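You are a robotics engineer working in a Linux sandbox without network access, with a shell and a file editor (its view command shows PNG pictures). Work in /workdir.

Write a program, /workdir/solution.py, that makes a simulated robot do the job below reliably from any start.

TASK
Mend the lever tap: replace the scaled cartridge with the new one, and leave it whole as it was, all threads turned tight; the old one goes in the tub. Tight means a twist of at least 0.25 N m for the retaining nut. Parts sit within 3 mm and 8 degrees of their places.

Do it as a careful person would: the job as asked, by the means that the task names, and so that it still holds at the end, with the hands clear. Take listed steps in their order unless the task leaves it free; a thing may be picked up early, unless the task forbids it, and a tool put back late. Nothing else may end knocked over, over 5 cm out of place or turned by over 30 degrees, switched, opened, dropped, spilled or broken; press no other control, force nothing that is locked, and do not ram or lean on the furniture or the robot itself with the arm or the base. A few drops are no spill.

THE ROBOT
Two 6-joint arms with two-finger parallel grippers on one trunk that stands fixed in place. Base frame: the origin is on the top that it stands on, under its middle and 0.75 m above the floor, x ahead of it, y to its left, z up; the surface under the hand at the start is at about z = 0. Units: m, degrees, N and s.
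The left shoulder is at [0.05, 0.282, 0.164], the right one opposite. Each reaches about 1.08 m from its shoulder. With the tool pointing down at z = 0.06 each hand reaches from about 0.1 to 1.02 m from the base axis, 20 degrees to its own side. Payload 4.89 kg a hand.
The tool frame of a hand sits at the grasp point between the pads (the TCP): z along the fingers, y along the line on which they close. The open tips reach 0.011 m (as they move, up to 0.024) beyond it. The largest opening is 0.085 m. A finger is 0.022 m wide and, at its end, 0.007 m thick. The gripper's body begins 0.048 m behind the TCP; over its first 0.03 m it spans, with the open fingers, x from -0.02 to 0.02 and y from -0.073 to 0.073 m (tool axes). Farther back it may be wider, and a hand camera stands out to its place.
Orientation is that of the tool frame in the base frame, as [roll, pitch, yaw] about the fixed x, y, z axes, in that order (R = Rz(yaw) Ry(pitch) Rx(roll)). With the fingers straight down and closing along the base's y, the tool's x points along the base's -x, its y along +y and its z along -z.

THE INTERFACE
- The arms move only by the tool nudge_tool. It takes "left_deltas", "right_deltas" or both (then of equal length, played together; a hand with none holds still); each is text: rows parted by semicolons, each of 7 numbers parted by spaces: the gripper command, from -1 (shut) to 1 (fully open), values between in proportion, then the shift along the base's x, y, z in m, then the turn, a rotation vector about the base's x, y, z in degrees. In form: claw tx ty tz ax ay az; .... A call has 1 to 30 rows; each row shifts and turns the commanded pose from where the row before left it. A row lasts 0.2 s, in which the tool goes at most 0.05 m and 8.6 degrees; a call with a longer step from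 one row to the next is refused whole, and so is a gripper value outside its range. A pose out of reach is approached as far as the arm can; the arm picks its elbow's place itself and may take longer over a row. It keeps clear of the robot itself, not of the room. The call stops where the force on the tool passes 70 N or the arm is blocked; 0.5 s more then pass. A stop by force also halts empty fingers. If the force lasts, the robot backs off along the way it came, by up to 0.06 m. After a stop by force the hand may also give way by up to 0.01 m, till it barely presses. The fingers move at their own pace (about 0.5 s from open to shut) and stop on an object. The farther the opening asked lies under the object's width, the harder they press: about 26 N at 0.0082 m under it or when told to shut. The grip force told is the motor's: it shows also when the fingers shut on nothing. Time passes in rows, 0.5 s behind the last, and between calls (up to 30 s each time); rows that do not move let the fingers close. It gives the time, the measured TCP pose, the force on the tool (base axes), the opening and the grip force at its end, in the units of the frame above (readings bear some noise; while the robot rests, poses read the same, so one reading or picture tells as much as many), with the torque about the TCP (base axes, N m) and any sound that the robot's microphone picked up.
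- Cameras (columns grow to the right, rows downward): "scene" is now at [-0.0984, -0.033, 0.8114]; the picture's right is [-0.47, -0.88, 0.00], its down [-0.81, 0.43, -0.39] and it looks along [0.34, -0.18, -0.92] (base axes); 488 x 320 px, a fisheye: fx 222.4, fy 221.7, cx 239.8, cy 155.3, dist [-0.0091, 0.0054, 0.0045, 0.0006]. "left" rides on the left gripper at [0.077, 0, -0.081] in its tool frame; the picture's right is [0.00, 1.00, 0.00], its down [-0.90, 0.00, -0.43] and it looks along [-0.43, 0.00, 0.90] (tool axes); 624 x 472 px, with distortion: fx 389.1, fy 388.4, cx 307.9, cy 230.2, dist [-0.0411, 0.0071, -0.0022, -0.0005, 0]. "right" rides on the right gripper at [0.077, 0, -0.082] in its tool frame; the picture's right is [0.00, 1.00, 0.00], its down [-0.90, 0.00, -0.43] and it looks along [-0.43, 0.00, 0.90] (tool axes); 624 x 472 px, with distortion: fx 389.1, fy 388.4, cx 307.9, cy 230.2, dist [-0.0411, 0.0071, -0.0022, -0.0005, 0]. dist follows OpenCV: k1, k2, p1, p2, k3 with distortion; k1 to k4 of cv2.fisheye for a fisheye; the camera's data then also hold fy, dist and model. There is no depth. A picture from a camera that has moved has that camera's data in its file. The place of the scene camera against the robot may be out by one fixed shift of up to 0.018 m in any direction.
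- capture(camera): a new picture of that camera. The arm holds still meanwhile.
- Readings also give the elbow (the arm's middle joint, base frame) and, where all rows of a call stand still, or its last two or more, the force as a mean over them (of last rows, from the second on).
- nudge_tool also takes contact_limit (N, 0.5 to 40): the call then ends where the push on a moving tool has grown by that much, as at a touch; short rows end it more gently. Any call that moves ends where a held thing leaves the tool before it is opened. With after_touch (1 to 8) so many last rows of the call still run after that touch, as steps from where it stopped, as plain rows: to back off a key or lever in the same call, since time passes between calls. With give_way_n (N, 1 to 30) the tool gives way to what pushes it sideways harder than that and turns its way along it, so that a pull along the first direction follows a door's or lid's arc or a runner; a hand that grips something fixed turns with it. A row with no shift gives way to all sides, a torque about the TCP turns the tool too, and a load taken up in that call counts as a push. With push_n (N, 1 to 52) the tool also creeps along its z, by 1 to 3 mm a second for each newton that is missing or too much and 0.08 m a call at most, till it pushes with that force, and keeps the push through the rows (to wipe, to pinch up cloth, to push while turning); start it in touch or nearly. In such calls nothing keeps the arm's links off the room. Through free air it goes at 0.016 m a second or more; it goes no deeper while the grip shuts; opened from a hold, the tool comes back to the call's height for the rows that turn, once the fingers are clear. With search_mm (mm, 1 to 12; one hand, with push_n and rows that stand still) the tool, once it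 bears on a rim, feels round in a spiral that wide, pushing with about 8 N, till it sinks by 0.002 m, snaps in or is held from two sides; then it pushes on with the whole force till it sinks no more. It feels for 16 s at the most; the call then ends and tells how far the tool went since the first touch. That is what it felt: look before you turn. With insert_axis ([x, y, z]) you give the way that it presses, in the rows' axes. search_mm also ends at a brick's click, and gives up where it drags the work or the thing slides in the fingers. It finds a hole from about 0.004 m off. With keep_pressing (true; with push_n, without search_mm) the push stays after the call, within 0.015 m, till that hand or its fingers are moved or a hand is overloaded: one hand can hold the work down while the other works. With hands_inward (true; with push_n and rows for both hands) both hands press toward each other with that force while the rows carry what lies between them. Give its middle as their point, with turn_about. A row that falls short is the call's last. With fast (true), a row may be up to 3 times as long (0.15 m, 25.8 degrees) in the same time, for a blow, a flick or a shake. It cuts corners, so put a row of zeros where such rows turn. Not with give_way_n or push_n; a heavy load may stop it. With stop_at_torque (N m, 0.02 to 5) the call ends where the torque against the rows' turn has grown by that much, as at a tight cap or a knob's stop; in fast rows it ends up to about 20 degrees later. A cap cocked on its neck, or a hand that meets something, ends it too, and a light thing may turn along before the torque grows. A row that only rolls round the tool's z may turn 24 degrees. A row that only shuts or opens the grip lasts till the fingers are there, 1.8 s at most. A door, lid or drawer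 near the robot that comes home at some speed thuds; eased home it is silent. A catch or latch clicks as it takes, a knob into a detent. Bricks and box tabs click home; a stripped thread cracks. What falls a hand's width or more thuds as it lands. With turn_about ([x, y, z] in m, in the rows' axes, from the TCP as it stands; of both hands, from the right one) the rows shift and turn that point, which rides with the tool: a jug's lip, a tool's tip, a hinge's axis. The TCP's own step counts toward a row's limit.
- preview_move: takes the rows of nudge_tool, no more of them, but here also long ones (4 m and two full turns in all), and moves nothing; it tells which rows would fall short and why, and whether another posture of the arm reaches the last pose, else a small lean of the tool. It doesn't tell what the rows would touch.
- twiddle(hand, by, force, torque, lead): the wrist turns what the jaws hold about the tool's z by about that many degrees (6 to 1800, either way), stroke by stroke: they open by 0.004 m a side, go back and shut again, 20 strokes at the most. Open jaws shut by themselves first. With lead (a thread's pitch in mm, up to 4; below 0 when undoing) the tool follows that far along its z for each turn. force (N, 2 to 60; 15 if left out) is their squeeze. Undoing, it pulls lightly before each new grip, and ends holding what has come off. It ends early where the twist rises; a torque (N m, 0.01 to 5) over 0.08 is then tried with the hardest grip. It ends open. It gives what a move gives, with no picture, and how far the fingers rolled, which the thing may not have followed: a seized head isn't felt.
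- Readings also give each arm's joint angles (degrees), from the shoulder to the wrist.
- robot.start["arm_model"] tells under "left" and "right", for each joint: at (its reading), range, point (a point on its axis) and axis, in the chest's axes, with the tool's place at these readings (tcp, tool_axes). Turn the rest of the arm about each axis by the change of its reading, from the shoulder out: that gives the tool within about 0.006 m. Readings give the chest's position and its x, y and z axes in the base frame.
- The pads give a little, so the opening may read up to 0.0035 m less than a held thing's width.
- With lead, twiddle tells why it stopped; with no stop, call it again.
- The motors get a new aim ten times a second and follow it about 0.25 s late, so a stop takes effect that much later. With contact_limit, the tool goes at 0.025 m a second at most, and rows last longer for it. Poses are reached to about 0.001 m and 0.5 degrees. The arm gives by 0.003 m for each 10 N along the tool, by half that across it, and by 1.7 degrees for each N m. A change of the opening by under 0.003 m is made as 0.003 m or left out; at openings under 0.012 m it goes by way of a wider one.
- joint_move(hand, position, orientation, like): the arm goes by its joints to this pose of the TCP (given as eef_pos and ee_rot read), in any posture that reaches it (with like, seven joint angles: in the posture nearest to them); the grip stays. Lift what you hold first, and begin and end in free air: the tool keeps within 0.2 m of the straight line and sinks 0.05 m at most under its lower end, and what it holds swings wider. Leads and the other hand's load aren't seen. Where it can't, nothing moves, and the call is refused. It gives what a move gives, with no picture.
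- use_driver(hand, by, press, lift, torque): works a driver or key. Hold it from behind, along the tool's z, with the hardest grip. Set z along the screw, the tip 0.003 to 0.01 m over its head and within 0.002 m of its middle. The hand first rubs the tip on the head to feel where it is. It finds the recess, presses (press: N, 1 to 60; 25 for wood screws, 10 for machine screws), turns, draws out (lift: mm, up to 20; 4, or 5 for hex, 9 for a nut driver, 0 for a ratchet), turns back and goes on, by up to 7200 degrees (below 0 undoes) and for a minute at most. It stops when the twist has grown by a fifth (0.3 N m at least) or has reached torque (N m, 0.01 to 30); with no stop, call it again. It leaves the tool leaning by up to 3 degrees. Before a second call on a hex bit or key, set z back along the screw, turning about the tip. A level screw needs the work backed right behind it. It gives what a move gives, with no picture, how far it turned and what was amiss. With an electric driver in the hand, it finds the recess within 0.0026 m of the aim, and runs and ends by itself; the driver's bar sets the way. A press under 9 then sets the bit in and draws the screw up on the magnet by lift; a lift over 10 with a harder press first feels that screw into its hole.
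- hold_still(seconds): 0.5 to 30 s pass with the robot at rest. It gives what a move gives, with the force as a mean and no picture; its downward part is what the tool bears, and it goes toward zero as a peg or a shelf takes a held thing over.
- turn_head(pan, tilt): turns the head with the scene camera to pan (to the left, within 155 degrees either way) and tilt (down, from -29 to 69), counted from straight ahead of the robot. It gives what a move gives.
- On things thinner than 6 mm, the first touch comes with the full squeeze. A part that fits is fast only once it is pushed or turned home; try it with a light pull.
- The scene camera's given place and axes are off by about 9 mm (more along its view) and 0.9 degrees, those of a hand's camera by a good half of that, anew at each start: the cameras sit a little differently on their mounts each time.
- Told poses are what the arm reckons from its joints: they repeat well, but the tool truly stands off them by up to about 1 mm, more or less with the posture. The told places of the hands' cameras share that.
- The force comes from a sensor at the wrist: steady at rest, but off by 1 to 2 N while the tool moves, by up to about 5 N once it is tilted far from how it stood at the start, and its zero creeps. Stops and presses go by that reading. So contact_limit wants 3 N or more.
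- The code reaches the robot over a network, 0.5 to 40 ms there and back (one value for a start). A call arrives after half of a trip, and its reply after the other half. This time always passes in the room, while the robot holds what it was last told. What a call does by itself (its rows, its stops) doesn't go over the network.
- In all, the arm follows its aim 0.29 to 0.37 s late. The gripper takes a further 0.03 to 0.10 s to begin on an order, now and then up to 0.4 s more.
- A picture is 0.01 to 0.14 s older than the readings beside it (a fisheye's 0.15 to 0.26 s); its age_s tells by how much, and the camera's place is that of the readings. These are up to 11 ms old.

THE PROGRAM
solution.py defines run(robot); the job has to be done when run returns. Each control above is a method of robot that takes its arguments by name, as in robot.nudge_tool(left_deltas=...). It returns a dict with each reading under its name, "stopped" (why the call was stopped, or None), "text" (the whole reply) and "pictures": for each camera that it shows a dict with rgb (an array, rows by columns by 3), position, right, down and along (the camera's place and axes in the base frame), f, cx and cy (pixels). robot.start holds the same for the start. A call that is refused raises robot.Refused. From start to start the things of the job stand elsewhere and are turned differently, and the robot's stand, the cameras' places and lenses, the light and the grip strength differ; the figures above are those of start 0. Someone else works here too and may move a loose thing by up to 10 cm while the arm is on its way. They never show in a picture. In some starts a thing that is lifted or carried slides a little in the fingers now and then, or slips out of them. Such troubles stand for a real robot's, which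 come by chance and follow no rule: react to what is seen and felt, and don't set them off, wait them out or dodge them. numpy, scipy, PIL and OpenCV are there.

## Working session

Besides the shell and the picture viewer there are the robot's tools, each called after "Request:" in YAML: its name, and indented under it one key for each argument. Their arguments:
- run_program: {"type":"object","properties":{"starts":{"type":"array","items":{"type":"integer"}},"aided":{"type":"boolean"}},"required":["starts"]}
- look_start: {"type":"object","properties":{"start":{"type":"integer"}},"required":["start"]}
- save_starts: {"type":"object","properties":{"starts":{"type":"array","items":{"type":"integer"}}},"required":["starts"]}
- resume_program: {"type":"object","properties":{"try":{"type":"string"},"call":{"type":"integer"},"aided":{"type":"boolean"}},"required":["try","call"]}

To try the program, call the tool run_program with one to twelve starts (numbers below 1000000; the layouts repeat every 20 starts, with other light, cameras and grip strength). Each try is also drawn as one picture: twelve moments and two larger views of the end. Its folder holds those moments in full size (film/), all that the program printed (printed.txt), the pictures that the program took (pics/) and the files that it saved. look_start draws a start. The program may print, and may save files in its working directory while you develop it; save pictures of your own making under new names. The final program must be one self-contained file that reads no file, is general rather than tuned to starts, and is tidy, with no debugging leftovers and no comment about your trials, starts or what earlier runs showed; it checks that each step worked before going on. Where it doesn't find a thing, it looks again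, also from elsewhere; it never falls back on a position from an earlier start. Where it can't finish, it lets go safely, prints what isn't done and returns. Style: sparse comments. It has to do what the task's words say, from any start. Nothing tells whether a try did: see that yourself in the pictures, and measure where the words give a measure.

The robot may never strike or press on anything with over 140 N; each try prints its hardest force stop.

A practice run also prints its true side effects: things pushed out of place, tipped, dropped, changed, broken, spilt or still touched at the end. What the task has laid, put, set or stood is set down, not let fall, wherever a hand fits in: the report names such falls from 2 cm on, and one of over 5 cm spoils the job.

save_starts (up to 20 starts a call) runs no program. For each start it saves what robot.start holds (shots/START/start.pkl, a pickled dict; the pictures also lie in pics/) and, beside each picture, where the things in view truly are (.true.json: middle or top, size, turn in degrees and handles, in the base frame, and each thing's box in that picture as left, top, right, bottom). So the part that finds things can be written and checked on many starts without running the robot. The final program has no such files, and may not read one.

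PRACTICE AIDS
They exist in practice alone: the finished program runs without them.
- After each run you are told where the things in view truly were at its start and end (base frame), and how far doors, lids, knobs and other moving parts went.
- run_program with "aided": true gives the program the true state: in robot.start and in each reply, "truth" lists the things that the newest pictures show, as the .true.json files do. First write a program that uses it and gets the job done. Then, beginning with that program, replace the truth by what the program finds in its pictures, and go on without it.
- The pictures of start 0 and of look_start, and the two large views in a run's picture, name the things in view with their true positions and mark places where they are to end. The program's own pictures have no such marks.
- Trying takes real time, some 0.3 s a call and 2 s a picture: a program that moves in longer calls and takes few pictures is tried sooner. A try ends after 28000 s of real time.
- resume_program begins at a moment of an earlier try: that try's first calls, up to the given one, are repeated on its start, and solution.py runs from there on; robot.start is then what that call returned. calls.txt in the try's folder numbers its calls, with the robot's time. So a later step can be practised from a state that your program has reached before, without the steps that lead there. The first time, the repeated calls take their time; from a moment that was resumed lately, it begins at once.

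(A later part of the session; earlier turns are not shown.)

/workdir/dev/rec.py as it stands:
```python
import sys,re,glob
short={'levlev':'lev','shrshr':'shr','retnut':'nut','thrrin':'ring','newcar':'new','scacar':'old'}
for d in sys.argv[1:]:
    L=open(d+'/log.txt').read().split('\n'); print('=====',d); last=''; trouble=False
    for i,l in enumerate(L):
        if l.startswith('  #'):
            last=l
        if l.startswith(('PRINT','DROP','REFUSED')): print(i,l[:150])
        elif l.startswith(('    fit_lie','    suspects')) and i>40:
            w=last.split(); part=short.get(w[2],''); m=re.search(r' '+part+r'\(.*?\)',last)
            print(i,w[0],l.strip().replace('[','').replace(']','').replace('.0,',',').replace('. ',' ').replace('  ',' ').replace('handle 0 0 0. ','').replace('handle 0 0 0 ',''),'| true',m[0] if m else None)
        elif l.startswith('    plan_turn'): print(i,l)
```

Request:
run_program:
  starts: [154,155,156,157,158,159,160,161,162,163,164,165]
  aided: true

```text
start 154: the program ran to its end; ended at 630 s after 449 calls; force stops 0; side effects: none; picture: runs/021_start154/film.png
truly, at the start (base frame, m): new cartridge middle [0.259, 0.132, 0.041], turned -73.0 degrees; shroud middle [0.26, 0.02, 0.094], turned -90.0 degrees; tap lever middle [0.229, 0.02, 0.124], turned -90.0 degrees; scrap tray top [0.22, -0.145, 0.009], turned -90.0 degrees; blue cold water paddle middle [0.45, 0.348, 0.2], turned to -0.0 degrees (shut 0.0, open 20.0); bottle seat middle [0.613, 0.396, 0.353], turned -92.0 degrees; red hot water paddle middle [0.454, 0.451, 0.2], turned to -0.0 degrees (shut 0.0, open 20.0); water dispenser middle [0.59, 0.397, 0.193], turned -92.0 degrees; leaflet middle [0.583, -0.222, 0.133], turned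 -78.0 degrees; grey and yellow cloth middle [0.573, 0.123, 0.011], its own corners [[0.491, 0.19, 0.003], [0.442, 0.195, 0.003], [0.55, 0.228, 0.003], [0.482, 0.155, 0.008]], 32% lying open; drip tray grille middle [0.482, 0.401, 0.028], turned -92.0 degrees; drip tray middle [0.482, 0.401, 0.019], turned -92.0 degrees; lever tap middle [0.236, 0.02, 0.048], turned -90.0 degrees; lever tap kit board middle [0.285, 0.02, 0.003], turned -90.0 degrees
truly, at the end (base frame, m): shroud middle [0.26, 0.021, 0.094], turned -90.0 degrees; tap lever middle [0.23, 0.021, 0.124], turned -90.0 degrees; scaled cartridge middle [0.227, -0.122, 0.045], turned -91.0 degrees; scrap tray top [0.22, -0.145, 0.009], turned -90.0 degrees; lever tap middle [0.236, 0.021, 0.048], turned -90.0 degrees; lever tap kit board middle [0.285, 0.02, 0.003], turned -90.0 degrees; tub middle [0.22, -0.145, 0.02], turned -90.0 degrees; blue cold water paddle middle [0.45, 0.348, 0.2], turned to -0.0 degrees (shut 0.0, open 20.0); grey and yellow cloth middle [0.573, 0.123, 0.011], its own corners [[0.491, 0.19, 0.003], [0.442, 0.195, 0.003], [0.55, 0.228, 0.003], [0.482, 0.155, 0.008]], 32% lying open
truly, parts that move: blue cold water paddle turns from 0 (shut) to 20 (open) degrees: -0 at the start, -0 to -0 on the way, -0 at the end; red hot water paddle turns from 0 (shut) to 20 (open) degrees: -0 at the start, -0 to -0 on the way, -0 at the end
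Trying again: practice drop
Trying again: practice drop
Trying again: practice drop
The tap is mended and the scaled cartridge is in the tub.

start 155: the program ran to its end; ended at 671 s after 482 calls; force stops 0; side effects: none; picture: runs/021_start155/film.png
truly, at the start (base frame, m): new cartridge middle [0.187, 0.159, 0.041], turned -177.0 degrees; shroud middle [0.26, 0.02, 0.094], turned -90.0 degrees; tap lever middle [0.229, 0.02, 0.124], turned -90.0 degrees; scrap tray top [0.22, -0.145, 0.009], turned -90.0 degrees; blue cold water paddle middle [0.45, 0.348, 0.2], turned to -0.0 degrees (shut 0.0, open 20.0); leaflet middle [0.537, -0.314, 0.133], turned -91.0 degrees; bottle seat middle [0.613, 0.396, 0.353], turned -92.0 degrees; red hot water paddle middle [0.454, 0.451, 0.2], turned to -0.0 degrees (shut 0.0, open 20.0); water dispenser middle [0.59, 0.397, 0.193], turned -92.0 degrees; grey and yellow cloth middle [0.573, 0.123, 0.011], its own corners [[0.491, 0.19, 0.003], [0.442, 0.195, 0.003], [0.55, 0.228, 0.003], [0.482, 0.155, 0.008]], 32% lying open; drip tray grille middle [0.482, 0.401, 0.028], turned -92.0 degrees; lever tap middle [0.236, 0.02, 0.048], turned -90.0 degrees; lever tap kit board middle [0.285, 0.02, 0.003], turned -90.0 degrees; drip tray middle [0.482, 0.401, 0.019], turned -92.0 degrees; dispenser cord middle [0.68, -0.277, -0.073]; tub middle [0.22, -0.145, 0.02], turned -90.0 degrees
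truly, at the end (base frame, m): shroud middle [0.26, 0.02, 0.094], turned -110.0 degrees; tap lever middle [0.23, 0.02, 0.124], turned -90.0 degrees; scaled cartridge middle [0.229, -0.124, 0.045], turned 16.0 degrees; scrap tray top [0.22, -0.145, 0.009], turned -90.0 degrees; lever tap middle [0.236, 0.02, 0.048], turned -90.0 degrees; lever tap kit board middle [0.285, 0.02, 0.003], turned -90.0 degrees; tub middle [0.22, -0.145, 0.02], turned -90.0 degrees; blue cold water paddle middle [0.45, 0.348, 0.2], turned to -0.0 degrees (shut 0.0, open 20.0); grey and yellow cloth middle [0.573, 0.123, 0.011], its own corners [[0.491, 0.19, 0.003], [0.442, 0.195, 0.003], [0.55, 0.228, 0.003], [0.482, 0.155, 0.008]], 32% lying open
truly, parts that move: blue cold water paddle turns from 0 (shut) to 20 (open) degrees: -0 at the start, -0 to -0 on the way, -0 at the end; red hot water paddle turns from 0 (shut) to 20 (open) degrees: -0 at the start, -0 to -0 on the way, -0 at the end
Trying again: practice drop
Trying again: practice drop
Trying again: practice drop
The tap is mended and the scaled cartridge is in the tub.

start 156: the program ran to its end; ended at 743 s after 514 calls; force stops 0; side effects: none; picture: runs/021_start156/film.png
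truly, at the start (base frame, m): new cartridge middle [0.182, 0.15, 0.041], turned 108.0 degrees; shroud middle [0.21, 0.02, 0.094], turned -90.0 degrees; tap lever middle [0.179, 0.02, 0.124], turned -90.0 degrees; scrap tray top [0.17, -0.145, 0.009], turned -90.0 degrees; dry dropping middle [0.453, 0.297, 0.386], turned -90.0 degrees; bottle seat middle [0.563, 0.396, 0.353], turned -92.0 degrees; blue cold water paddle middle [0.4, 0.348, 0.2], turned to -0.0 degrees (shut 0.0, open 20.0); water dispenser middle [0.54, 0.397, 0.193], turned -92.0 degrees; red hot water paddle middle [0.404, 0.451, 0.2], turned to -0.0 degrees (shut 0.0, open 20.0); leaflet middle [0.515, -0.239, 0.133], turned -83.0 degrees; grey and yellow cloth middle [0.523, 0.123, 0.011], its own corners [[0.441, 0.19, 0.003], [0.392, 0.195, 0.003], [0.5, 0.228, 0.003], [0.432, 0.155, 0.008]], 32% lying open; drip tray grille middle [0.432, 0.401, 0.028], turned -92.0 degrees; drip tray middle [0.432, 0.401, 0.019], turned -92.0 degrees
truly, at the end (base frame, m): shroud middle [0.211, 0.02, 0.094], turned -43.0 degrees; tap lever middle [0.18, 0.02, 0.124], turned -90.0 degrees; scaled cartridge middle [0.178, -0.124, 0.045], turned -24.0 degrees; scrap tray top [0.17, -0.146, 0.009], turned -90.0 degrees; lever tap middle [0.186, 0.02, 0.048], turned -90.0 degrees; lever tap kit board middle [0.235, 0.02, 0.003], turned -90.0 degrees; dry dropping middle [0.453, 0.297, 0.386], turned -90.0 degrees; tub middle [0.17, -0.146, 0.02], turned -90.0 degrees; blue cold water paddle middle [0.4, 0.348, 0.2], turned to -0.0 degrees (shut 0.0, open 20.0); grey and yellow cloth middle [0.523, 0.123, 0.011], its own corners [[0.441, 0.19, 0.003], [0.392, 0.195, 0.003], [0.5, 0.228, 0.003], [0.432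, 0.155, 0.008]], 32% lying open
truly, parts that move: blue cold water paddle turns from 0 (shut) to 20 (open) degrees: -0 at the start, -0 to -0 on the way, -0 at the end; red hot water paddle turns from 0 (shut) to 20 (open) degrees: -0 at the start, -0 to -0 on the way, -0 at the end; left window handle turns from 0 (shut) to 90 (open) degrees: 0 at the start, 0 to 0 on the way, 0 at the end; right window handle turns from 0 (shut) to 90 (open) degrees: 0 at the start, 0 to 0 on the way, 0 at the end
Trying again: practice drop
Trying again: practice drop
Trying again: practice drop
Trying again: practice drop
The tap is mended and the scaled cartridge is in the tub.

start 157: the program ran to its end; ended at 720 s after 504 calls; force stops 0; side effects: none; picture: runs/021_start157/film.png
truly, at the start (base frame, m): new cartridge middle [0.192, 0.248, 0.041], turned -42.0 degrees; shroud middle [0.21, 0.07, 0.094], turned -90.0 degrees; tap lever middle [0.18, 0.07, 0.124], turned -90.0 degrees; scrap tray top [0.17, -0.095, 0.009], turned -90.0 degrees; blue cold water paddle middle [0.4, 0.398, 0.2], turned to -0.0 degrees (shut 0.0, open 20.0); red hot water paddle middle [0.404, 0.501, 0.2], turned to -0.0 degrees (shut 0.0, open 20.0); bottle seat middle [0.563, 0.446, 0.353], turned -92.0 degrees; leaflet middle [0.539, -0.169, 0.133], turned -93.0 degrees; water dispenser middle [0.54, 0.447, 0.193], turned -92.0 degrees; drip tray grille middle [0.432, 0.451, 0.028], turned -92.0 degrees; drip tray middle [0.432, 0.451, 0.019], turned -92.0 degrees; grey and yellow cloth middle [0.523, 0.173, 0.011], its own corners [[0.441, 0.24, 0.003], [0.392, 0.245, 0.003], [0.5, 0.278, 0.003], [0.432, 0.205, 0.008]], 32% lying open; lever tap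 middle [0.186, 0.07, 0.048], turned -90.0 degrees; lever tap kit board middle [0.235, 0.07, 0.003], turned -90.0 degrees
truly, at the end (base frame, m): new cartridge middle [0.209, 0.07, 0.089], turned -90.0 degrees; shroud middle [0.21, 0.07, 0.094], turned -90.0 degrees; tap lever middle [0.18, 0.07, 0.124], turned -90.0 degrees; scaled cartridge middle [0.179, -0.075, 0.045], turned 4.0 degrees; scrap tray top [0.17, -0.095, 0.009], turned -90.0 degrees; lever tap middle [0.186, 0.07, 0.048], turned -90.0 degrees; lever tap kit board middle [0.235, 0.07, 0.003], turned -90.0 degrees; tub middle [0.17, -0.095, 0.02], turned -90.0 degrees; blue cold water paddle middle [0.4, 0.398, 0.2], turned to -0.0 degrees (shut 0.0, open 20.0); grey and yellow cloth middle [0.523, 0.173, 0.011], its own corners [[0.441, 0.24, 0.003], [0.392, 0.245, 0.003], [0.5, 0.278, 0.003], [0.432, 0.205, 0.008]], 32% lying open
truly, parts that move: blue cold water paddle turns from 0 (shut) to 20 (open) degrees: -0 at the start, -0 to -0 on the way, -0 at the end; red hot water paddle turns from 0 (shut) to 20 (open) degrees: -0 at the start, -0 to -0 on the way, -0 at the end
Trying again: practice drop
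Trying again: practice drop
Trying again: practice drop
The tap is mended and the scaled cartridge is in the tub.

start 158: the program ran to its end; ended at 971 s after 651 calls; force stops 0; side effects: none; picture: runs/021_start158/film.png
truly, at the start (base frame, m): new cartridge middle [0.215, 0.134, 0.041], turned 143.0 degrees; shroud middle [0.26, 0.02, 0.094], turned -90.0 degrees; tap lever middle [0.229, 0.02, 0.124], turned -90.0 degrees; scrap tray top [0.22, -0.145, 0.009], turned -90.0 degrees; blue cold water paddle middle [0.45, 0.348, 0.2], turned to -0.0 degrees (shut 0.0, open 20.0); bottle seat middle [0.613, 0.396, 0.353], turned -92.0 degrees; red hot water paddle middle [0.454, 0.451, 0.2], turned to -0.0 degrees (shut 0.0, open 20.0); water dispenser middle [0.59, 0.397, 0.193], turned -92.0 degrees; leaflet middle [0.543, -0.233, 0.133], turned -92.0 degrees; drip tray grille middle [0.482, 0.401, 0.028], turned -92.0 degrees; drip tray middle [0.482, 0.401, 0.019], turned -92.0 degrees; grey and yellow cloth middle [0.573, 0.123, 0.011], its own corners [[0.491, 0.19, 0.003], [0.442, 0.195, 0.003], [0.55, 0.228, 0.003], [0.482, 0.155, 0.008]], 32% lying open
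truly, at the end (base frame, m): shroud middle [0.26, 0.02, 0.094], turned -134.0 degrees; tap lever middle [0.23, 0.02, 0.124], turned -90.0 degrees; scaled cartridge middle [0.23, -0.125, 0.045], turned 146.0 degrees; scrap tray top [0.219, -0.149, 0.009], turned -90.0 degrees; lever tap middle [0.236, 0.02, 0.048], turned -90.0 degrees; lever tap kit board middle [0.285, 0.02, 0.003], turned -90.0 degrees; tub middle [0.219, -0.149, 0.02], turned -90.0 degrees; blue cold water paddle middle [0.45, 0.348, 0.2], turned to -0.0 degrees (shut 0.0, open 20.0); leaflet middle [0.543, -0.233, 0.133], turned -92.0 degrees; grey and yellow cloth middle [0.573, 0.123, 0.011], its own corners [[0.491, 0.19, 0.003], [0.442, 0.195, 0.003], [0.55, 0.228, 0.003], [0.482, 0.155, 0.008]], 32% lying open
truly, parts that move: blue cold water paddle turns from 0 (shut) to 20 (open) degrees: -0 at the start, -0 to -0 on the way, -0 at the end; red hot water paddle turns from 0 (shut) to 20 (open) degrees: -0 at the start, -0 to -0 on the way, -0 at the end
Trying again: practice drop
Trying again: practice drop
Trying again: practice drop
Trying again: practice drop
Trying again: there is no room for the arm
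Trying again: practice drop
Trying again: practice drop
The tap is mended and the scaled cartridge is in the tub.

start 159: the program ran to its end; ended at 556 s after 395 calls; force stops 0; side effects: none; picture: runs/021_start159/film.png
truly, at the start (base frame, m): new cartridge middle [0.189, 0.14, 0.041], turned -17.0 degrees; shroud middle [0.21, 0.02, 0.094], turned -90.0 degrees; tap lever middle [0.179, 0.02, 0.124], turned -90.0 degrees; scrap tray top [0.17, -0.145, 0.009], turned -90.0 degrees; blue cold water paddle middle [0.4, 0.348, 0.2], turned to -0.0 degrees (shut 0.0, open 20.0); leaflet middle [0.523, -0.237, 0.133], turned -87.0 degrees; bottle seat middle [0.563, 0.396, 0.353], turned -92.0 degrees; red hot water paddle middle [0.404, 0.451, 0.2], turned to -0.0 degrees (shut 0.0, open 20.0); water dispenser middle [0.54, 0.397, 0.193], turned -92.0 degrees; drip tray grille middle [0.432, 0.401, 0.028], turned -92.0 degrees; lever tap middle [0.186, 0.02, 0.048], turned -90.0 degrees; grey and yellow cloth middle [0.523, 0.123, 0.011], its own corners [[0.441, 0.19, 0.003], [0.392, 0.195, 0.003], [0.5, 0.228, 0.003], [0.432, 0.155, 0.008]], 32% lying open; lever tap kit board middle [0.235, 0.02, 0.003], turned -90.0 degrees; drip tray middle [0.432, 0.401, 0.019], turned -92.0 degrees
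truly, at the end (base frame, m): new cartridge middle [0.193, 0.155, 0.024], turned 0.0 degrees; thrust ring middle [0.317, 0.094, 0.008], turned 90.0 degrees; retaining nut middle [0.317, 0.169, 0.017], turned 120.0 degrees; shroud middle [0.321, -0.106, 0.02], turned -90.0 degrees; tap lever middle [0.293, -0.196, 0.02], turned -89.0 degrees; scaled cartridge middle [0.176, -0.123, 0.045], turned -139.0 degrees; scrap tray top [0.17, -0.145, 0.009], turned -90.0 degrees; lever tap middle [0.185, 0.02, 0.048], turned -90.0 degrees; lever tap kit board middle [0.235, 0.02, 0.003], turned -90.0 degrees; tub middle [0.17, -0.145, 0.02], turned -90.0 degrees; blue cold water paddle middle [0.4, 0.348, 0.2], turned to -0.0 degrees (shut 0.0, open 20.0); grey and yellow cloth middle [0.523, 0.123, 0.011], its own corners [[0.441, 0.19, 0.003], [0.392, 0.195, 0.003], [0.5, 0.228, 0.003], [0.432, 0.155, 0.008]], 32% lying open
truly, parts that move: blue cold water paddle turns from 0 (shut) to 20 (open) degrees: -0 at the start, -0 to -0 on the way, -0 at the end; red hot water paddle turns from 0 (shut) to 20 (open) degrees: -0 at the start, -0 to -0 on the way, -0 at the end
Trying again: practice drop
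Trying again: practice drop
Trying again: practice drop
Trying again: there is no room for the arm
Trying again: there is no room for the arm
Trying again: there is no room for the arm
Trying again: there is no room for the arm
Stopped: there is no room for the arm. Not done: fit the new cartridge, fit the thrust ring, fit the retaining nut, fit the shroud, fit the lever.

start 160: the program ran to its end; ended at 743 s after 510 calls; force stops 0; side effects: none; picture: runs/021_start160/film.png
truly, at the start (base frame, m): new cartridge middle [0.212, 0.178, 0.041], turned -21.0 degrees; shroud middle [0.26, 0.02, 0.094], turned -90.0 degrees; tap lever middle [0.229, 0.02, 0.124], turned -90.0 degrees; scrap tray top [0.22, -0.145, 0.009], turned -90.0 degrees; blue cold water paddle middle [0.45, 0.348, 0.2], turned to -0.0 degrees (shut 0.0, open 20.0); bottle seat middle [0.613, 0.396, 0.353], turned -92.0 degrees; red hot water paddle middle [0.454, 0.451, 0.2], turned to -0.0 degrees (shut 0.0, open 20.0); water dispenser middle [0.59, 0.397, 0.193], turned -92.0 degrees; leaflet middle [0.567, -0.266, 0.133], turned -102.0 degrees; grey and yellow cloth middle [0.573, 0.123, 0.011], its own corners [[0.491, 0.19, 0.003], [0.442, 0.195, 0.003], [0.55, 0.228, 0.003], [0.482, 0.155, 0.008]], 32% lying open; drip tray grille middle [0.482, 0.402, 0.028], turned -92.0 degrees; drip tray middle [0.482, 0.402, 0.019], turned -92.0 degrees; lever tap middle [0.235, 0.02, 0.048], turned -90.0 degrees; lever tap kit board middle [0.285, 0.02, 0.003], turned -90.0 degrees
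truly, at the end (base frame, m): shroud middle [0.26, 0.02, 0.094], turned -90.0 degrees; tap lever middle [0.23, 0.02, 0.124], turned -90.0 degrees; scaled cartridge middle [0.227, -0.121, 0.045], turned -126.0 degrees; scrap tray top [0.22, -0.145, 0.009], turned -90.0 degrees; lever tap middle [0.236, 0.021, 0.048], turned -90.0 degrees; lever tap kit board middle [0.285, 0.02, 0.003], turned -90.0 degrees; tub middle [0.22, -0.145, 0.02], turned -90.0 degrees; blue cold water paddle middle [0.45, 0.348, 0.2], turned to -0.0 degrees (shut 0.0, open 20.0); grey and yellow cloth middle [0.573, 0.123, 0.011], its own corners [[0.491, 0.19, 0.003], [0.442, 0.195, 0.003], [0.55, 0.228, 0.003], [0.482, 0.155, 0.008]], 32% lying open
truly, parts that move: blue cold water paddle turns from 0 (shut) to 20 (open) degrees: -0 at the start, -0 to -0 on the way, -0 at the end; red hot water paddle turns from 0 (shut) to 20 (open) degrees: -0 at the start, -0 to -0 on the way, -0 at the end
Trying again: practice drop
Trying again: practice drop
Trying again: practice drop
Trying again: practice drop
The tap is mended and the scaled cartridge is in the tub.

start 161: the program ran to its end; ended at 654 s after 489 calls; force stops 0; side effects: none; picture: runs/021_start161/film.png
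truly, at the start (base frame, m): new cartridge middle [0.2, 0.165, 0.041], turned -102.0 degrees; shroud middle [0.26, 0.02, 0.094], turned -90.0 degrees; tap lever middle [0.229, 0.02, 0.124], turned -90.0 degrees; scrap tray top [0.22, -0.145, 0.009], turned -90.0 degrees; blue cold water paddle middle [0.45, 0.348, 0.2], turned to -0.0 degrees (shut 0.0, open 20.0); bottle seat middle [0.613, 0.396, 0.353], turned -92.0 degrees; leaflet middle [0.573, -0.282, 0.133], turned -84.0 degrees; red hot water paddle middle [0.454, 0.451, 0.2], turned to -0.0 degrees (shut 0.0, open 20.0); water dispenser middle [0.59, 0.397, 0.193], turned -92.0 degrees; drip tray grille middle [0.482, 0.401, 0.028], turned -92.0 degrees; grey and yellow cloth middle [0.573, 0.123, 0.011], its own corners [[0.491, 0.19, 0.003], [0.442, 0.195, 0.003], [0.55, 0.228, 0.003], [0.482, 0.155, 0.008]], 32% lying open; drip tray middle [0.482, 0.401, 0.019], turned -92.0 degrees; lever tap middle [0.236, 0.02, 0.048], turned -90.0 degrees; lever tap kit board middle [0.285, 0.02, 0.003], turned -90.0 degrees; dispenser cord middle [0.68, -0.277, -0.073]; tub middle [0.22, -0.145, 0.02], turned -90.0 degrees
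truly, at the end (base frame, m): shroud middle [0.26, 0.02, 0.094], turned -90.0 degrees; tap lever middle [0.23, 0.02, 0.124], turned -90.0 degrees; scaled cartridge middle [0.226, -0.122, 0.045], turned -89.0 degrees; scrap tray top [0.22, -0.145, 0.009], turned -90.0 degrees; lever tap middle [0.236, 0.02, 0.048], turned -90.0 degrees; lever tap kit board middle [0.285, 0.02, 0.003], turned -90.0 degrees; tub middle [0.22, -0.145, 0.02], turned -90.0 degrees; blue cold water paddle middle [0.45, 0.348, 0.2], turned to -0.0 degrees (shut 0.0, open 20.0); grey and yellow cloth middle [0.573, 0.123, 0.011], its own corners [[0.491, 0.19, 0.003], [0.442, 0.195, 0.003], [0.55, 0.228, 0.003], [0.482, 0.155, 0.008]], 32% lying open
truly, parts that move: blue cold water paddle turns from 0 (shut) to 20 (open) degrees: -0 at the start, -0 to -0 on the way, -0 at the end; red hot water paddle turns from 0 (shut) to 20 (open) degrees: -0 at the start, -0 to -0 on the way, -0 at the end
Trying again: practice drop
Trying again: practice drop
Trying again: practice drop
Trying again: practice drop
The tap is mended and the scaled cartridge is in the tub.

start 162: the program ran to its end; ended at 221 s after 169 calls; force stops 0; side effects: none; picture: runs/021_start162/film.png
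truly, at the start (base frame, m): new cartridge middle [0.216, 0.147, 0.041], turned 96.0 degrees; shroud middle [0.26, 0.02, 0.094], turned -90.0 degrees; tap lever middle [0.229, 0.02, 0.124], turned -90.0 degrees; scrap tray top [0.22, -0.145, 0.009], turned -90.0 degrees; blue cold water paddle middle [0.45, 0.348, 0.2], turned to -0.0 degrees (shut 0.0, open 20.0); bottle seat middle [0.613, 0.396, 0.353], turned -92.0 degrees; leaflet middle [0.552, -0.224, 0.133], turned -90.0 degrees; red hot water paddle middle [0.454, 0.451, 0.2], turned to -0.0 degrees (shut 0.0, open 20.0); water dispenser middle [0.59, 0.397, 0.193], turned -92.0 degrees; grey and yellow cloth middle [0.573, 0.123, 0.011], its own corners [[0.491, 0.19, 0.003], [0.442, 0.195, 0.003], [0.55, 0.228, 0.003], [0.482, 0.155, 0.008]], 32% lying open; drip tray grille middle [0.482, 0.401, 0.028], turned -92.0 degrees; drip tray middle [0.482, 0.401, 0.019], turned -92.0 degrees; lever tap middle [0.236, 0.02, 0.048], turned -90.0 degrees; lever tap kit board middle [0.285, 0.02, 0.003], turned -90.0 degrees; dispenser cord middle [0.68, -0.277, -0.073]
truly, at the end (base frame, m): new cartridge middle [0.216, 0.147, 0.041], turned 96.0 degrees; shroud middle [0.26, 0.02, 0.094], turned -90.0 degrees; tap lever middle [0.176, 0.06, 0.02], turned 153.0 degrees; scaled cartridge middle [0.258, 0.02, 0.089], turned -90.0 degrees; scrap tray top [0.22, -0.145, 0.009], turned -90.0 degrees; lever tap middle [0.235, 0.02, 0.048], turned -90.0 degrees; lever tap kit board middle [0.285, 0.02, 0.003], turned -90.0 degrees; tub middle [0.22, -0.145, 0.02], turned -90.0 degrees; blue cold water paddle middle [0.45, 0.348, 0.2], turned to -0.0 degrees (shut 0.0, open 20.0); leaflet middle [0.552, -0.224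, 0.133], turned -90.0 degrees; grey and yellow cloth middle [0.573, 0.123, 0.011], its own corners [[0.491, 0.19, 0.003], [0.442, 0.195, 0.003], [0.55, 0.228, 0.003], [0.482, 0.155, 0.008]], 32% lying open
truly, parts that move: blue cold water paddle turns from 0 (shut) to 20 (open) degrees: -0 at the start, -0 to -0 on the way, -0 at the end; red hot water paddle turns from 0 (shut) to 20 (open) degrees: -0 at the start, -0 to -0 on the way, -0 at the end
Trying again: stopped in row 4 (right hand): the held thing left the tool; the commanded pose is now the measured one
Trying again: the fingers do not fit round the lever
Trying again: the fingers do not fit round the lever
Trying again: the fingers do not fit round the lever
Trying again: the fingers do not fit round the lever
Stopped: the fingers do not fit round the lever. Not done: take off the lever, take off the shroud, take off the retaining nut, take off the thrust ring, put the scaled cartridge in the tub, fit the new cartridge, fit the thrust ring, fit the retaining nut, fit the shroud, fit the lever.

start 163: the program ran to its end; ended at 746 s after 519 calls; force stops 0; side effects: none; picture: runs/021_start163/film.png
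truly, at the start (base frame, m): new cartridge middle [0.144, 0.155, 0.041], turned 145.0 degrees; shroud middle [0.21, 0.02, 0.094], turned -90.0 degrees; tap lever middle [0.179, 0.02, 0.124], turned -90.0 degrees; scrap tray top [0.17, -0.145, 0.009], turned -90.0 degrees; dry dropping middle [0.452, 0.297, 0.386], turned -90.0 degrees; bottle seat middle [0.563, 0.396, 0.353], turned -92.0 degrees; blue cold water paddle middle [0.4, 0.348, 0.2], turned to -0.0 degrees (shut 0.0, open 20.0); leaflet middle [0.51, -0.24, 0.133], turned -90.0 degrees; water dispenser middle [0.54, 0.397, 0.193], turned -92.0 degrees; red hot water paddle middle [0.404, 0.451, 0.2], turned to -0.0 degrees (shut 0.0, open 20.0); grey and yellow cloth middle [0.523, 0.123, 0.011], its own corners [[0.441, 0.19, 0.003], [0.392, 0.195, 0.003], [0.5, 0.228, 0.003], [0.432, 0.155, 0.008]], 32% lying open; drip tray grille middle [0.432, 0.402, 0.028], turned -92.0 degrees; drip tray middle [0.432, 0.402, 0.019], turned -92.0 degrees
truly, at the end (base frame, m): shroud middle [0.21, 0.02, 0.094], turned 139.0 degrees; tap lever middle [0.179, 0.021, 0.124], turned -91.0 degrees; scaled cartridge middle [0.176, -0.121, 0.045], turned -89.0 degrees; scrap tray top [0.17, -0.145, 0.009], turned -90.0 degrees; lever tap middle [0.185, 0.02, 0.048], turned -90.0 degrees; lever tap kit board middle [0.235, 0.02, 0.003], turned -90.0 degrees; dry dropping middle [0.452, 0.297, 0.386], turned -90.0 degrees; tub middle [0.17, -0.145, 0.02], turned -90.0 degrees; blue cold water paddle middle [0.4, 0.348, 0.2], turned to -0.0 degrees (shut 0.0, open 20.0); grey and yellow cloth middle [0.523, 0.123, 0.011], its own corners [[0.441, 0.19, 0.003], [0.392, 0.195, 0.003], [0.5, 0.228, 0.003], [0.432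, 0.155, 0.008]], 32% lying open; leaflet middle [0.51, -0.24, 0.133], turned -90.0 degrees
truly, parts that move: blue cold water paddle turns from 0 (shut) to 20 (open) degrees: -0 at the start, -0 to -0 on the way, -0 at the end; red hot water paddle turns from 0 (shut) to 20 (open) degrees: -0 at the start, -0 to -0 on the way, -0 at the end
Trying again: practice drop
Trying again: practice drop
Trying again: practice drop
Trying again: practice drop
The tap is mended and the scaled cartridge is in the tub.

start 164: the program ran to its end; ended at 816 s after 554 calls; force stops 0; side effects: none; picture: runs/021_start164/film.png
truly, at the start (base frame, m): new cartridge middle [0.177, 0.197, 0.041], turned -1.0 degrees; shroud middle [0.26, 0.02, 0.094], turned -90.0 degrees; tap lever middle [0.229, 0.02, 0.124], turned -90.0 degrees; scrap tray top [0.22, -0.145, 0.009], turned -90.0 degrees; blue cold water paddle middle [0.45, 0.348, 0.2], turned to -0.0 degrees (shut 0.0, open 20.0); red hot water paddle middle [0.454, 0.451, 0.2], turned to -0.0 degrees (shut 0.0, open 20.0); bottle seat middle [0.613, 0.396, 0.353], turned -92.0 degrees; leaflet middle [0.573, -0.223, 0.133], turned -95.0 degrees; water dispenser middle [0.59, 0.397, 0.193], turned -92.0 degrees; drip tray grille middle [0.482, 0.401, 0.028], turned -92.0 degrees; drip tray middle [0.482, 0.401, 0.019], turned -92.0 degrees; grey and yellow cloth middle [0.573, 0.123, 0.011], its own corners [[0.491, 0.19, 0.003], [0.442, 0.195, 0.003], [0.55, 0.228, 0.003], [0.482, 0.155, 0.008]], 32% lying open; lever tap middle [0.236, 0.02, 0.048], turned -90.0 degrees; lever tap kit board middle [0.285, 0.02, 0.003], turned -90.0 degrees
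truly, at the end (base frame, m): shroud middle [0.26, 0.02, 0.094], turned -90.0 degrees; tap lever middle [0.23, 0.02, 0.124], turned -90.0 degrees; scaled cartridge middle [0.23, -0.124, 0.045], turned 131.0 degrees; scrap tray top [0.22, -0.146, 0.009], turned -90.0 degrees; lever tap middle [0.236, 0.02, 0.048], turned -90.0 degrees; lever tap kit board middle [0.285, 0.02, 0.003], turned -90.0 degrees; tub middle [0.22, -0.146, 0.02], turned -90.0 degrees; blue cold water paddle middle [0.45, 0.348, 0.2], turned to -0.0 degrees (shut 0.0, open 20.0); grey and yellow cloth middle [0.573, 0.123, 0.011], its own corners [[0.491, 0.19, 0.003], [0.442, 0.195, 0.003], [0.55, 0.228, 0.003], [0.482, 0.155, 0.008]], 32% lying open; leaflet middle [0.573, -0.223, 0.133], turned -95.0 degrees
truly, parts that move: blue cold water paddle turns from 0 (shut) to 20 (open) degrees: -0 at the start, -0 to -0 on the way, -0 at the end; red hot water paddle turns from 0 (shut) to 20 (open) degrees: -0 at the start, -0 to -0 on the way, -0 at the end
Trying again: practice drop
Trying again: practice drop
Trying again: practice drop
Trying again: practice drop
The tap is mended and the scaled cartridge is in the tub.

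start 165: the program ran to its end; ended at 587 s after 415 calls; force stops 0; side effects: none; picture: runs/021_start165/film.png
truly, at the start (base frame, m): new cartridge middle [0.17, 0.249, 0.041], turned -173.0 degrees; shroud middle [0.26, 0.12, 0.094], turned -90.0 degrees; tap lever middle [0.23, 0.12, 0.124], turned -90.0 degrees; scrap tray top [0.22, -0.045, 0.009], turned -90.0 degrees; blue cold water paddle middle [0.45, 0.448, 0.2], turned to -0.0 degrees (shut 0.0, open 20.0); red hot water paddle middle [0.454, 0.551, 0.2], turned to -0.0 degrees (shut 0.0, open 20.0); bottle seat middle [0.613, 0.496, 0.353], turned -92.0 degrees; leaflet middle [0.559, -0.087, 0.133], turned -100.0 degrees; water dispenser middle [0.59, 0.497, 0.193], turned -92.0 degrees; drip tray grille middle [0.482, 0.501, 0.028], turned -92.0 degrees; drip tray middle [0.482, 0.501, 0.019], turned -92.0 degrees; grey and yellow cloth middle [0.573, 0.223, 0.011], its own corners [[0.491, 0.29, 0.003], [0.442, 0.295, 0.003], [0.55, 0.328, 0.003], [0.482, 0.255, 0.008]], 32% lying open
truly, at the end (base frame, m): new cartridge middle [0.313, 0.263, 0.021], turned -139.0 degrees; thrust ring middle [0.364, 0.196, 0.008], turned -90.0 degrees; retaining nut middle [0.364, 0.271, 0.017], turned 131.0 degrees; shroud middle [0.374, -0.005, 0.02], turned -89.0 degrees; tap lever middle [0.347, -0.094, 0.02], turned -90.0 degrees; scaled cartridge middle [0.229, -0.022, 0.045], turned -155.0 degrees; scrap tray top [0.22, -0.045, 0.009], turned -90.0 degrees; lever tap middle [0.236, 0.12, 0.048], turned -90.0 degrees; lever tap kit board middle [0.285, 0.12, 0.003], turned -90.0 degrees; tub middle [0.22, -0.045, 0.02], turned -90.0 degrees; blue cold water paddle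 middle [0.45, 0.448, 0.2], turned to -0.0 degrees (shut 0.0, open 20.0); leaflet middle [0.559, -0.087, 0.133], turned -100.0 degrees; grey and yellow cloth middle [0.573, 0.223, 0.011], its own corners [[0.491, 0.29, 0.003], [0.442, 0.295, 0.003], [0.55, 0.328, 0.003], [0.482, 0.255, 0.008]], 32% lying open
truly, parts that move: blue cold water paddle turns from 0 (shut) to 20 (open) degrees: -0 at the start, -0 to -0 on the way, -0 at the end; red hot water paddle turns from 0 (shut) to 20 (open) degrees: -0 at the start, -0 to -0 on the way, -0 at the end
Trying again: practice drop
Trying again: practice drop
Trying again: practice drop
Trying again: the fingers met something on the way to the new cartridge
Trying again: the fingers met something on the way to the new cartridge
Trying again: the fingers met something on the way to the new cartridge
Trying again: the fingers met something on the way to the new cartridge
Stopped: the fingers met something on the way to the new cartridge. Not done: fit the new cartridge, fit the thrust ring, fit the retaining nut, fit the shroud, fit the lever.
```

```bash
cd /workdir && cp dev/core_v1.py solution.py; sed -i "s/elif l.startswith(('    fit_lie','    suspects')) and i>40:/elif l.startswith(('    fit_lie',)) and i>40:/" dev/rec.py; python dev/rec.py runs/021_start159 runs/021_start162 runs/021_start165 | cut -c1-175; python dev/mont.py $(ls runs/021_start159/*overview*.pkl | tail -1) $(ls runs/021_start162/*overview*.pkl | tail -1) $(ls runs/021_start165/*overview*.pkl | tail -1) $(ls runs/021_start165/*sight_lie*.pkl | tail -1) -c 2 -s 1.1
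```

```text
===== runs/021_start159
153 DROP ('take_off', 'thrust ring') at [305.  86.  54.]
154 PRINT Trying again: practice drop
173 #30 fit_lie thrust ring at 210 19 97 -> 209.7 19.4 98.8 tilt 7 way 69 fit 0.56 skin 0, 0, 0 cpu 1.1 | true  ring(280 69 f5 y-1 T20)
183 #34 fit_lie thrust ring at 277 66  0 -> 280  68.6 13.5 tilt 20 way -3 fit 0.75 skin 1, 1, 1 cpu 1.0 | true  ring(280 69 f5 y-1 T20)
185     plan_turn [280.   68.6  27.2 176.3   0. ] width 0.039 end lean -20 end tilt -0
206 #37 fit_lie thrust ring at 265 143  0 -> 262.6 145.7  8 tilt 1 way 67 fit 0.76 skin 1, 1, 1 cpu 1.0 | true  ring(263 146 f5 y180)
244 DROP ('scrap', 'scaled cartridge') at [189. -72. 166.]
245 PRINT Trying again: practice drop
266 #49 fit_lie scaled cartridge at 210 19 75 -> 205.9 11.4 112.1 tilt 28 way -115 fit 0.38 skin 0, 0, 0 cpu 1.4 | true  old(197 -35 f17 y1)
276 #53 fit_lie scaled cartridge at 199 -42  0 -> 198.6 -36.2 52.4 tilt 0 way 0 fit 0.53 skin 1, 1, 1 cpu 1.3 | true  old(197 -35 f17 y1)
311 DROP ('put_on', 'new cartridge') at [198.  82. 180.]
312 PRINT Trying again: practice drop
331 #63 fit_lie new cartridge at 210 19 75 -> 202.7 19.2 107.7 tilt 6 way -173 fit 0.37 skin 0, 0, 0 cpu 1.5 | true  new(193 155 f-2 y90 T90)
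341 #67 fit_lie new cartridge at 199 152  0 -> 193.8 154.6 23.5 tilt 89 way 90 fit 0.61 skin 1, 1, 1 cpu 1.3 | true  new(193 155 f-2 y90 T90)
343     plan_turn [194.  150.6  29.9  88.2 -50. ] width 0.035 end lean 35 end tilt 0
344 PRINT Trying again: there is no room for the arm
361 #73 fit_lie new cartridge at 210 19 75 -> 203.9 14.4 105.6 tilt 7 way -124 fit 0.38 skin 0, 0, 0 cpu 1.3 | true  new(193 155 f-2 y90 T90)
371 #77 fit_lie new cartridge at 197 152  0 -> 194.4 154.8 22.1 tilt 90 way 89 fit 0.63 skin 1, 1, 1 cpu 1.5 | true  new(193 155 f-2 y90 T90)
373     plan_turn [194.5 150.7  28.8  88.2 -50. ] width 0.035 end lean 35 end tilt 0
374 PRINT Trying again: there is no room for the arm
391 #83 fit_lie new cartridge at 210 19 75 -> 203.7 19.2 108.1 tilt 8 way -176 fit 0.37 skin 0, 0, 0 cpu 1.4 | true  new(193 155 f-2 y90 T90)
401 #87 fit_lie new cartridge at 197 152  0 -> 193.8 155  23.3 tilt 90 way 89 fit 0.62 skin 1, 1, 1 cpu 1.3 | true  new(193 155 f-2 y90 T90)
403     plan_turn [193.9 150.9  30.   88.3 -50. ] width 0.035 end lean 35 end tilt 0
404 PRINT Trying again: there is no room for the arm
421 #93 fit_lie new cartridge at 210 19 75 -> 203.1 19.6 109.1 tilt 6 way -180 fit 0.36 skin 0, 0, 0 cpu 1.4 | true  new(193 155 f-2 y90 T90)
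431 #97 fit_lie new cartridge at 197 152  0 -> 193.8 154.8 22.1 tilt 90 way 89 fit 0.60 skin 1, 1, 1 cpu 1.2 | true  new(193 155 f-2 y90 T90)
433     plan_turn [193.9 150.7  28.8  88.2 -50. ] width 0.035 end lean 35 end tilt 0
434 PRINT Trying again: there is no room for the arm
451 #103 fit_lie new cartridge at 210 19 75 -> 203.3 20.2 106.9 tilt 6 way 170 fit 0.37 skin 0, 0, 0 cpu 1.4 | true  new(193 155 f-2 y90 T90)
461 #107 fit_lie new cartridge at 199 152  0 -> 193.8 154.8 23.5 tilt 90 way 89 fit 0.61 skin 1, 1, 1 cpu 1.4 | true  new(193 155 f-2 y90 T90)
463     plan_turn [193.9 150.7  30.2  88.2 -50. ] width 0.035 end lean 35 end tilt 0
464 PRINT Stopped: there is no room for the arm. Not done: fit the new cartridge, fit the thrust ring, fit the retaining nut, fit the shroud, fit the leve
===== runs/021_start162
54 PRINT Trying again: stopped in row 4 (right hand): the held thing left the tool; the commanded pose is now the measured one
73 #21 fit_lie lever at 260 20 109 -> 243.9 20.3 146.3 tilt 12 way 130 handle 0.9 -0.39 0.19 fit 0.33 skin 1, 1, 1 cpu 1.4 | true  lev(176 60 f5 y243)
83 #25 fit_lie lever at 190 88  0 -> 184.3 67.4 17 tilt 82 way -29 handle -0.18 -0.58 -0.79 fit 0.42 skin 1, 1, 1 cpu 1.2 | true  lev(176 60 f5 y243)
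85 PRINT Trying again: the fingers do not fit round the lever
102 #31 fit_lie lever at 260 20 109 -> 244.5 20.1 144.7 tilt 9 way 109 handle -0.2 -0.97 0.13 fit 0.33 skin 1, 1, 1 cpu 1.3 | true  lev(176 60 f5 y243)
112 #35 fit_lie lever at 190 88  0 -> 181.5 69.4 21.2 tilt 113 way 153 handle 0.57 0.71 -0.42 fit 0.43 skin 1, 1, 1 cpu 1.3 | true  lev(176 60 f5 y243)
114 PRINT Trying again: the fingers do not fit round the lever
131 #41 fit_lie lever at 260 20 109 -> 243.5 20.5 145.1 tilt 7 way 38 handle -0.19 -0.98 0.09 fit 0.33 skin 1, 1, 1 cpu 1.2 | true  lev(176 60 f5 y243)
141 #45 fit_lie lever at 190 88  0 -> 183.7 67.2 16.8 tilt 82 way -29 handle -0.2 -0.6 -0.78 fit 0.43 skin 1, 1, 1 cpu 1.3 | true  lev(176 60 f5 y243)
143 PRINT Trying again: the fingers do not fit round the lever
160 #51 fit_lie lever at 260 20 109 -> 243.9 19.9 145.1 tilt 9 way 86 handle -1  0.07 -0  fit 0.33 skin 1, 1, 1 cpu 1.2 | true  lev(176 60 f5 y243)
170 #55 fit_lie lever at 190 88  0 -> 180.1 70.2 21.8 tilt 103 way 153 handle 0.18 -0.12 -0.98 fit 0.42 skin 1, 1, 1 cpu 1.2 | true  lev(176 60 f5 y243)
172 PRINT Trying again: the fingers do not fit round the lever
189 #61 fit_lie lever at 260 20 109 -> 244.7 18.9 140.3 tilt 167 way -63 handle -0.99 0.12 -0.12 fit 0.33 skin 1, 1, 1 cpu 1.2 | true  lev(176 60 f5 y243)
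199 #65 fit_lie lever at 190 88  0 -> 180.1 67.8 18.2 tilt 107 way 153 handle 0.51 0.57 -0.64 fit 0.42 skin 1, 1, 1 cpu 1.2 | true  lev(176 60 f5 y243)
201 PRINT Stopped: the fingers do not fit round the lever. Not done: take off the lever, take off the shroud, take off the retaining nut, take off the thr
===== runs/021_start165
132 DROP ('take_off', 'retaining nut') at [364. 214.  59.]
133 PRINT Trying again: practice drop
152 #27 fit_lie retaining nut at 260 119 82 -> 261.7 118.6 94.8 tilt 8 way 171 fit 0.49 skin 0, 0, 0 cpu 1.7 | true  nut(364 188 f5 y210)
162 #31 fit_lie retaining nut at 360 187  0 -> 363.5 187.2 16.6 tilt 2 way -72 fit 0.67 skin 1, 1, 1 cpu 1.3 | true  nut(364 188 f5 y210)
221 DROP ('scrap', 'scaled cartridge') at [243.  40. 176.]
222 PRINT Trying again: practice drop
243 #46 fit_lie scaled cartridge at 260 119 75 -> 257.4 105.8 127.1 tilt 1 way 67 fit 0.56 skin 1, 1, 1 cpu 1.4 | true  old(256 107 f91 y0)
245     plan_turn [257.4 105.6 122.   65.6   0. ] width 0.035 end lean 1 end tilt -0
264 #49 fit_lie scaled cartridge at 311 10  0 -> 311.3  7.9 40.6 tilt 1 way 63 fit 0.57 skin 1, 1, 1 cpu 1.3 | true  old(311 11 f5 y-65)
299 DROP ('put_on', 'new cartridge') at [259. 119. 194.]
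300 PRINT Trying again: practice drop
319 #59 fit_lie new cartridge at 260 119 75 -> 254.4 117.8 104.4 tilt 8 way -163 fit 0.37 skin 0, 0, 0 cpu 1.3 | true  new(309 263 f-5 y-53 T90)
329 #63 fit_lie new cartridge at 310 261  0 -> 309.5 262.6 21.9 tilt 90 way 127 fit 0.58 skin 1, 1, 1 cpu 1.3 | true  new(309 263 f-5 y-53 T90)
331     plan_turn [291.  287.3  32.3 -53.8  25. ] width 0.01 end lean -50 end tilt -0
336 PRINT Trying again: the fingers met something on the way to the new cartridge
355 #69 fit_lie new cartridge at 260 119 75 -> 254.2 117.8 105.2 tilt 9 way -169 fit 0.36 skin 0, 0, 0 cpu 1.4 | true  new(310 263 f-4 y-52 T90)
365 #73 fit_lie new cartridge at 310 261  0 -> 310.9 263.6 22.7 tilt 90 way 128 fit 0.59 skin 1, 1, 1 cpu 1.3 | true  new(310 263 f-4 y-52 T90)
367     plan_turn [292.1 288.1  33.3 -53.9  25. ] width 0.01 end lean -50 end tilt -0
372 PRINT Trying again: the fingers met something on the way to the new cartridge
391 #79 fit_lie new cartridge at 260 119 75 -> 253.6 118 106 tilt 8 way -163 fit 0.36 skin 0, 0, 0 cpu 1.4 | true  new(311 264 f-4 y-49 T90)
401 #83 fit_lie new cartridge at 312 261  0 -> 312.5 264.2 21.7 tilt 89 way 132 fit 0.56 skin 1, 1, 1 cpu 1.4 | true  new(311 264 f-4 y-49 T90)
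403     plan_turn [291.9 287.2  32.5 -48.9  25. ] width 0.01 end lean -50 end tilt -0
408 PRINT Trying again: the fingers met something on the way to the new cartridge
427 #89 fit_lie new cartridge at 260 119 75 -> 253.4 117.8 105.2 tilt 8 way -163 fit 0.37 skin 0, 0, 0 cpu 1.3 | true  new(313 263 f-4 y-48 T90)
437 #93 fit_lie new cartridge at 312 261  0 -> 313.7 263.6 21.5 tilt 90 way 131 fit 0.58 skin 1, 1, 1 cpu 1.2 | true  new(313 263 f-4 y-48 T90)
439     plan_turn [293.3 286.8  32.1 -49.   25. ] width 0.01 end lean -50 end tilt -0
444 PRINT Trying again: the fingers met something on the way to the new cartridge
463 #99 fit_lie new cartridge at 260 119 75 -> 253.6 118.4 105 tilt 8 way -163 fit 0.38 skin 0, 0, 0 cpu 1.2 | true  new(313 263 f-4 y-49 T90)
473 #103 fit_lie new cartridge at 312 261  0 -> 313.1 263.6 22.3 tilt 91 way 131 fit 0.57 skin 1, 1, 1 cpu 1.3 | true  new(313 263 f-4 y-49 T90)
475     plan_turn [292.7 286.8  32.2 -49.   25. ] width 0.01 end lean -50 end tilt -0
480 PRINT Stopped: the fingers met something on the way to the new cartridge. Not done: fit the new cartridge, fit the thrust ring, fit the retaining nut,
```

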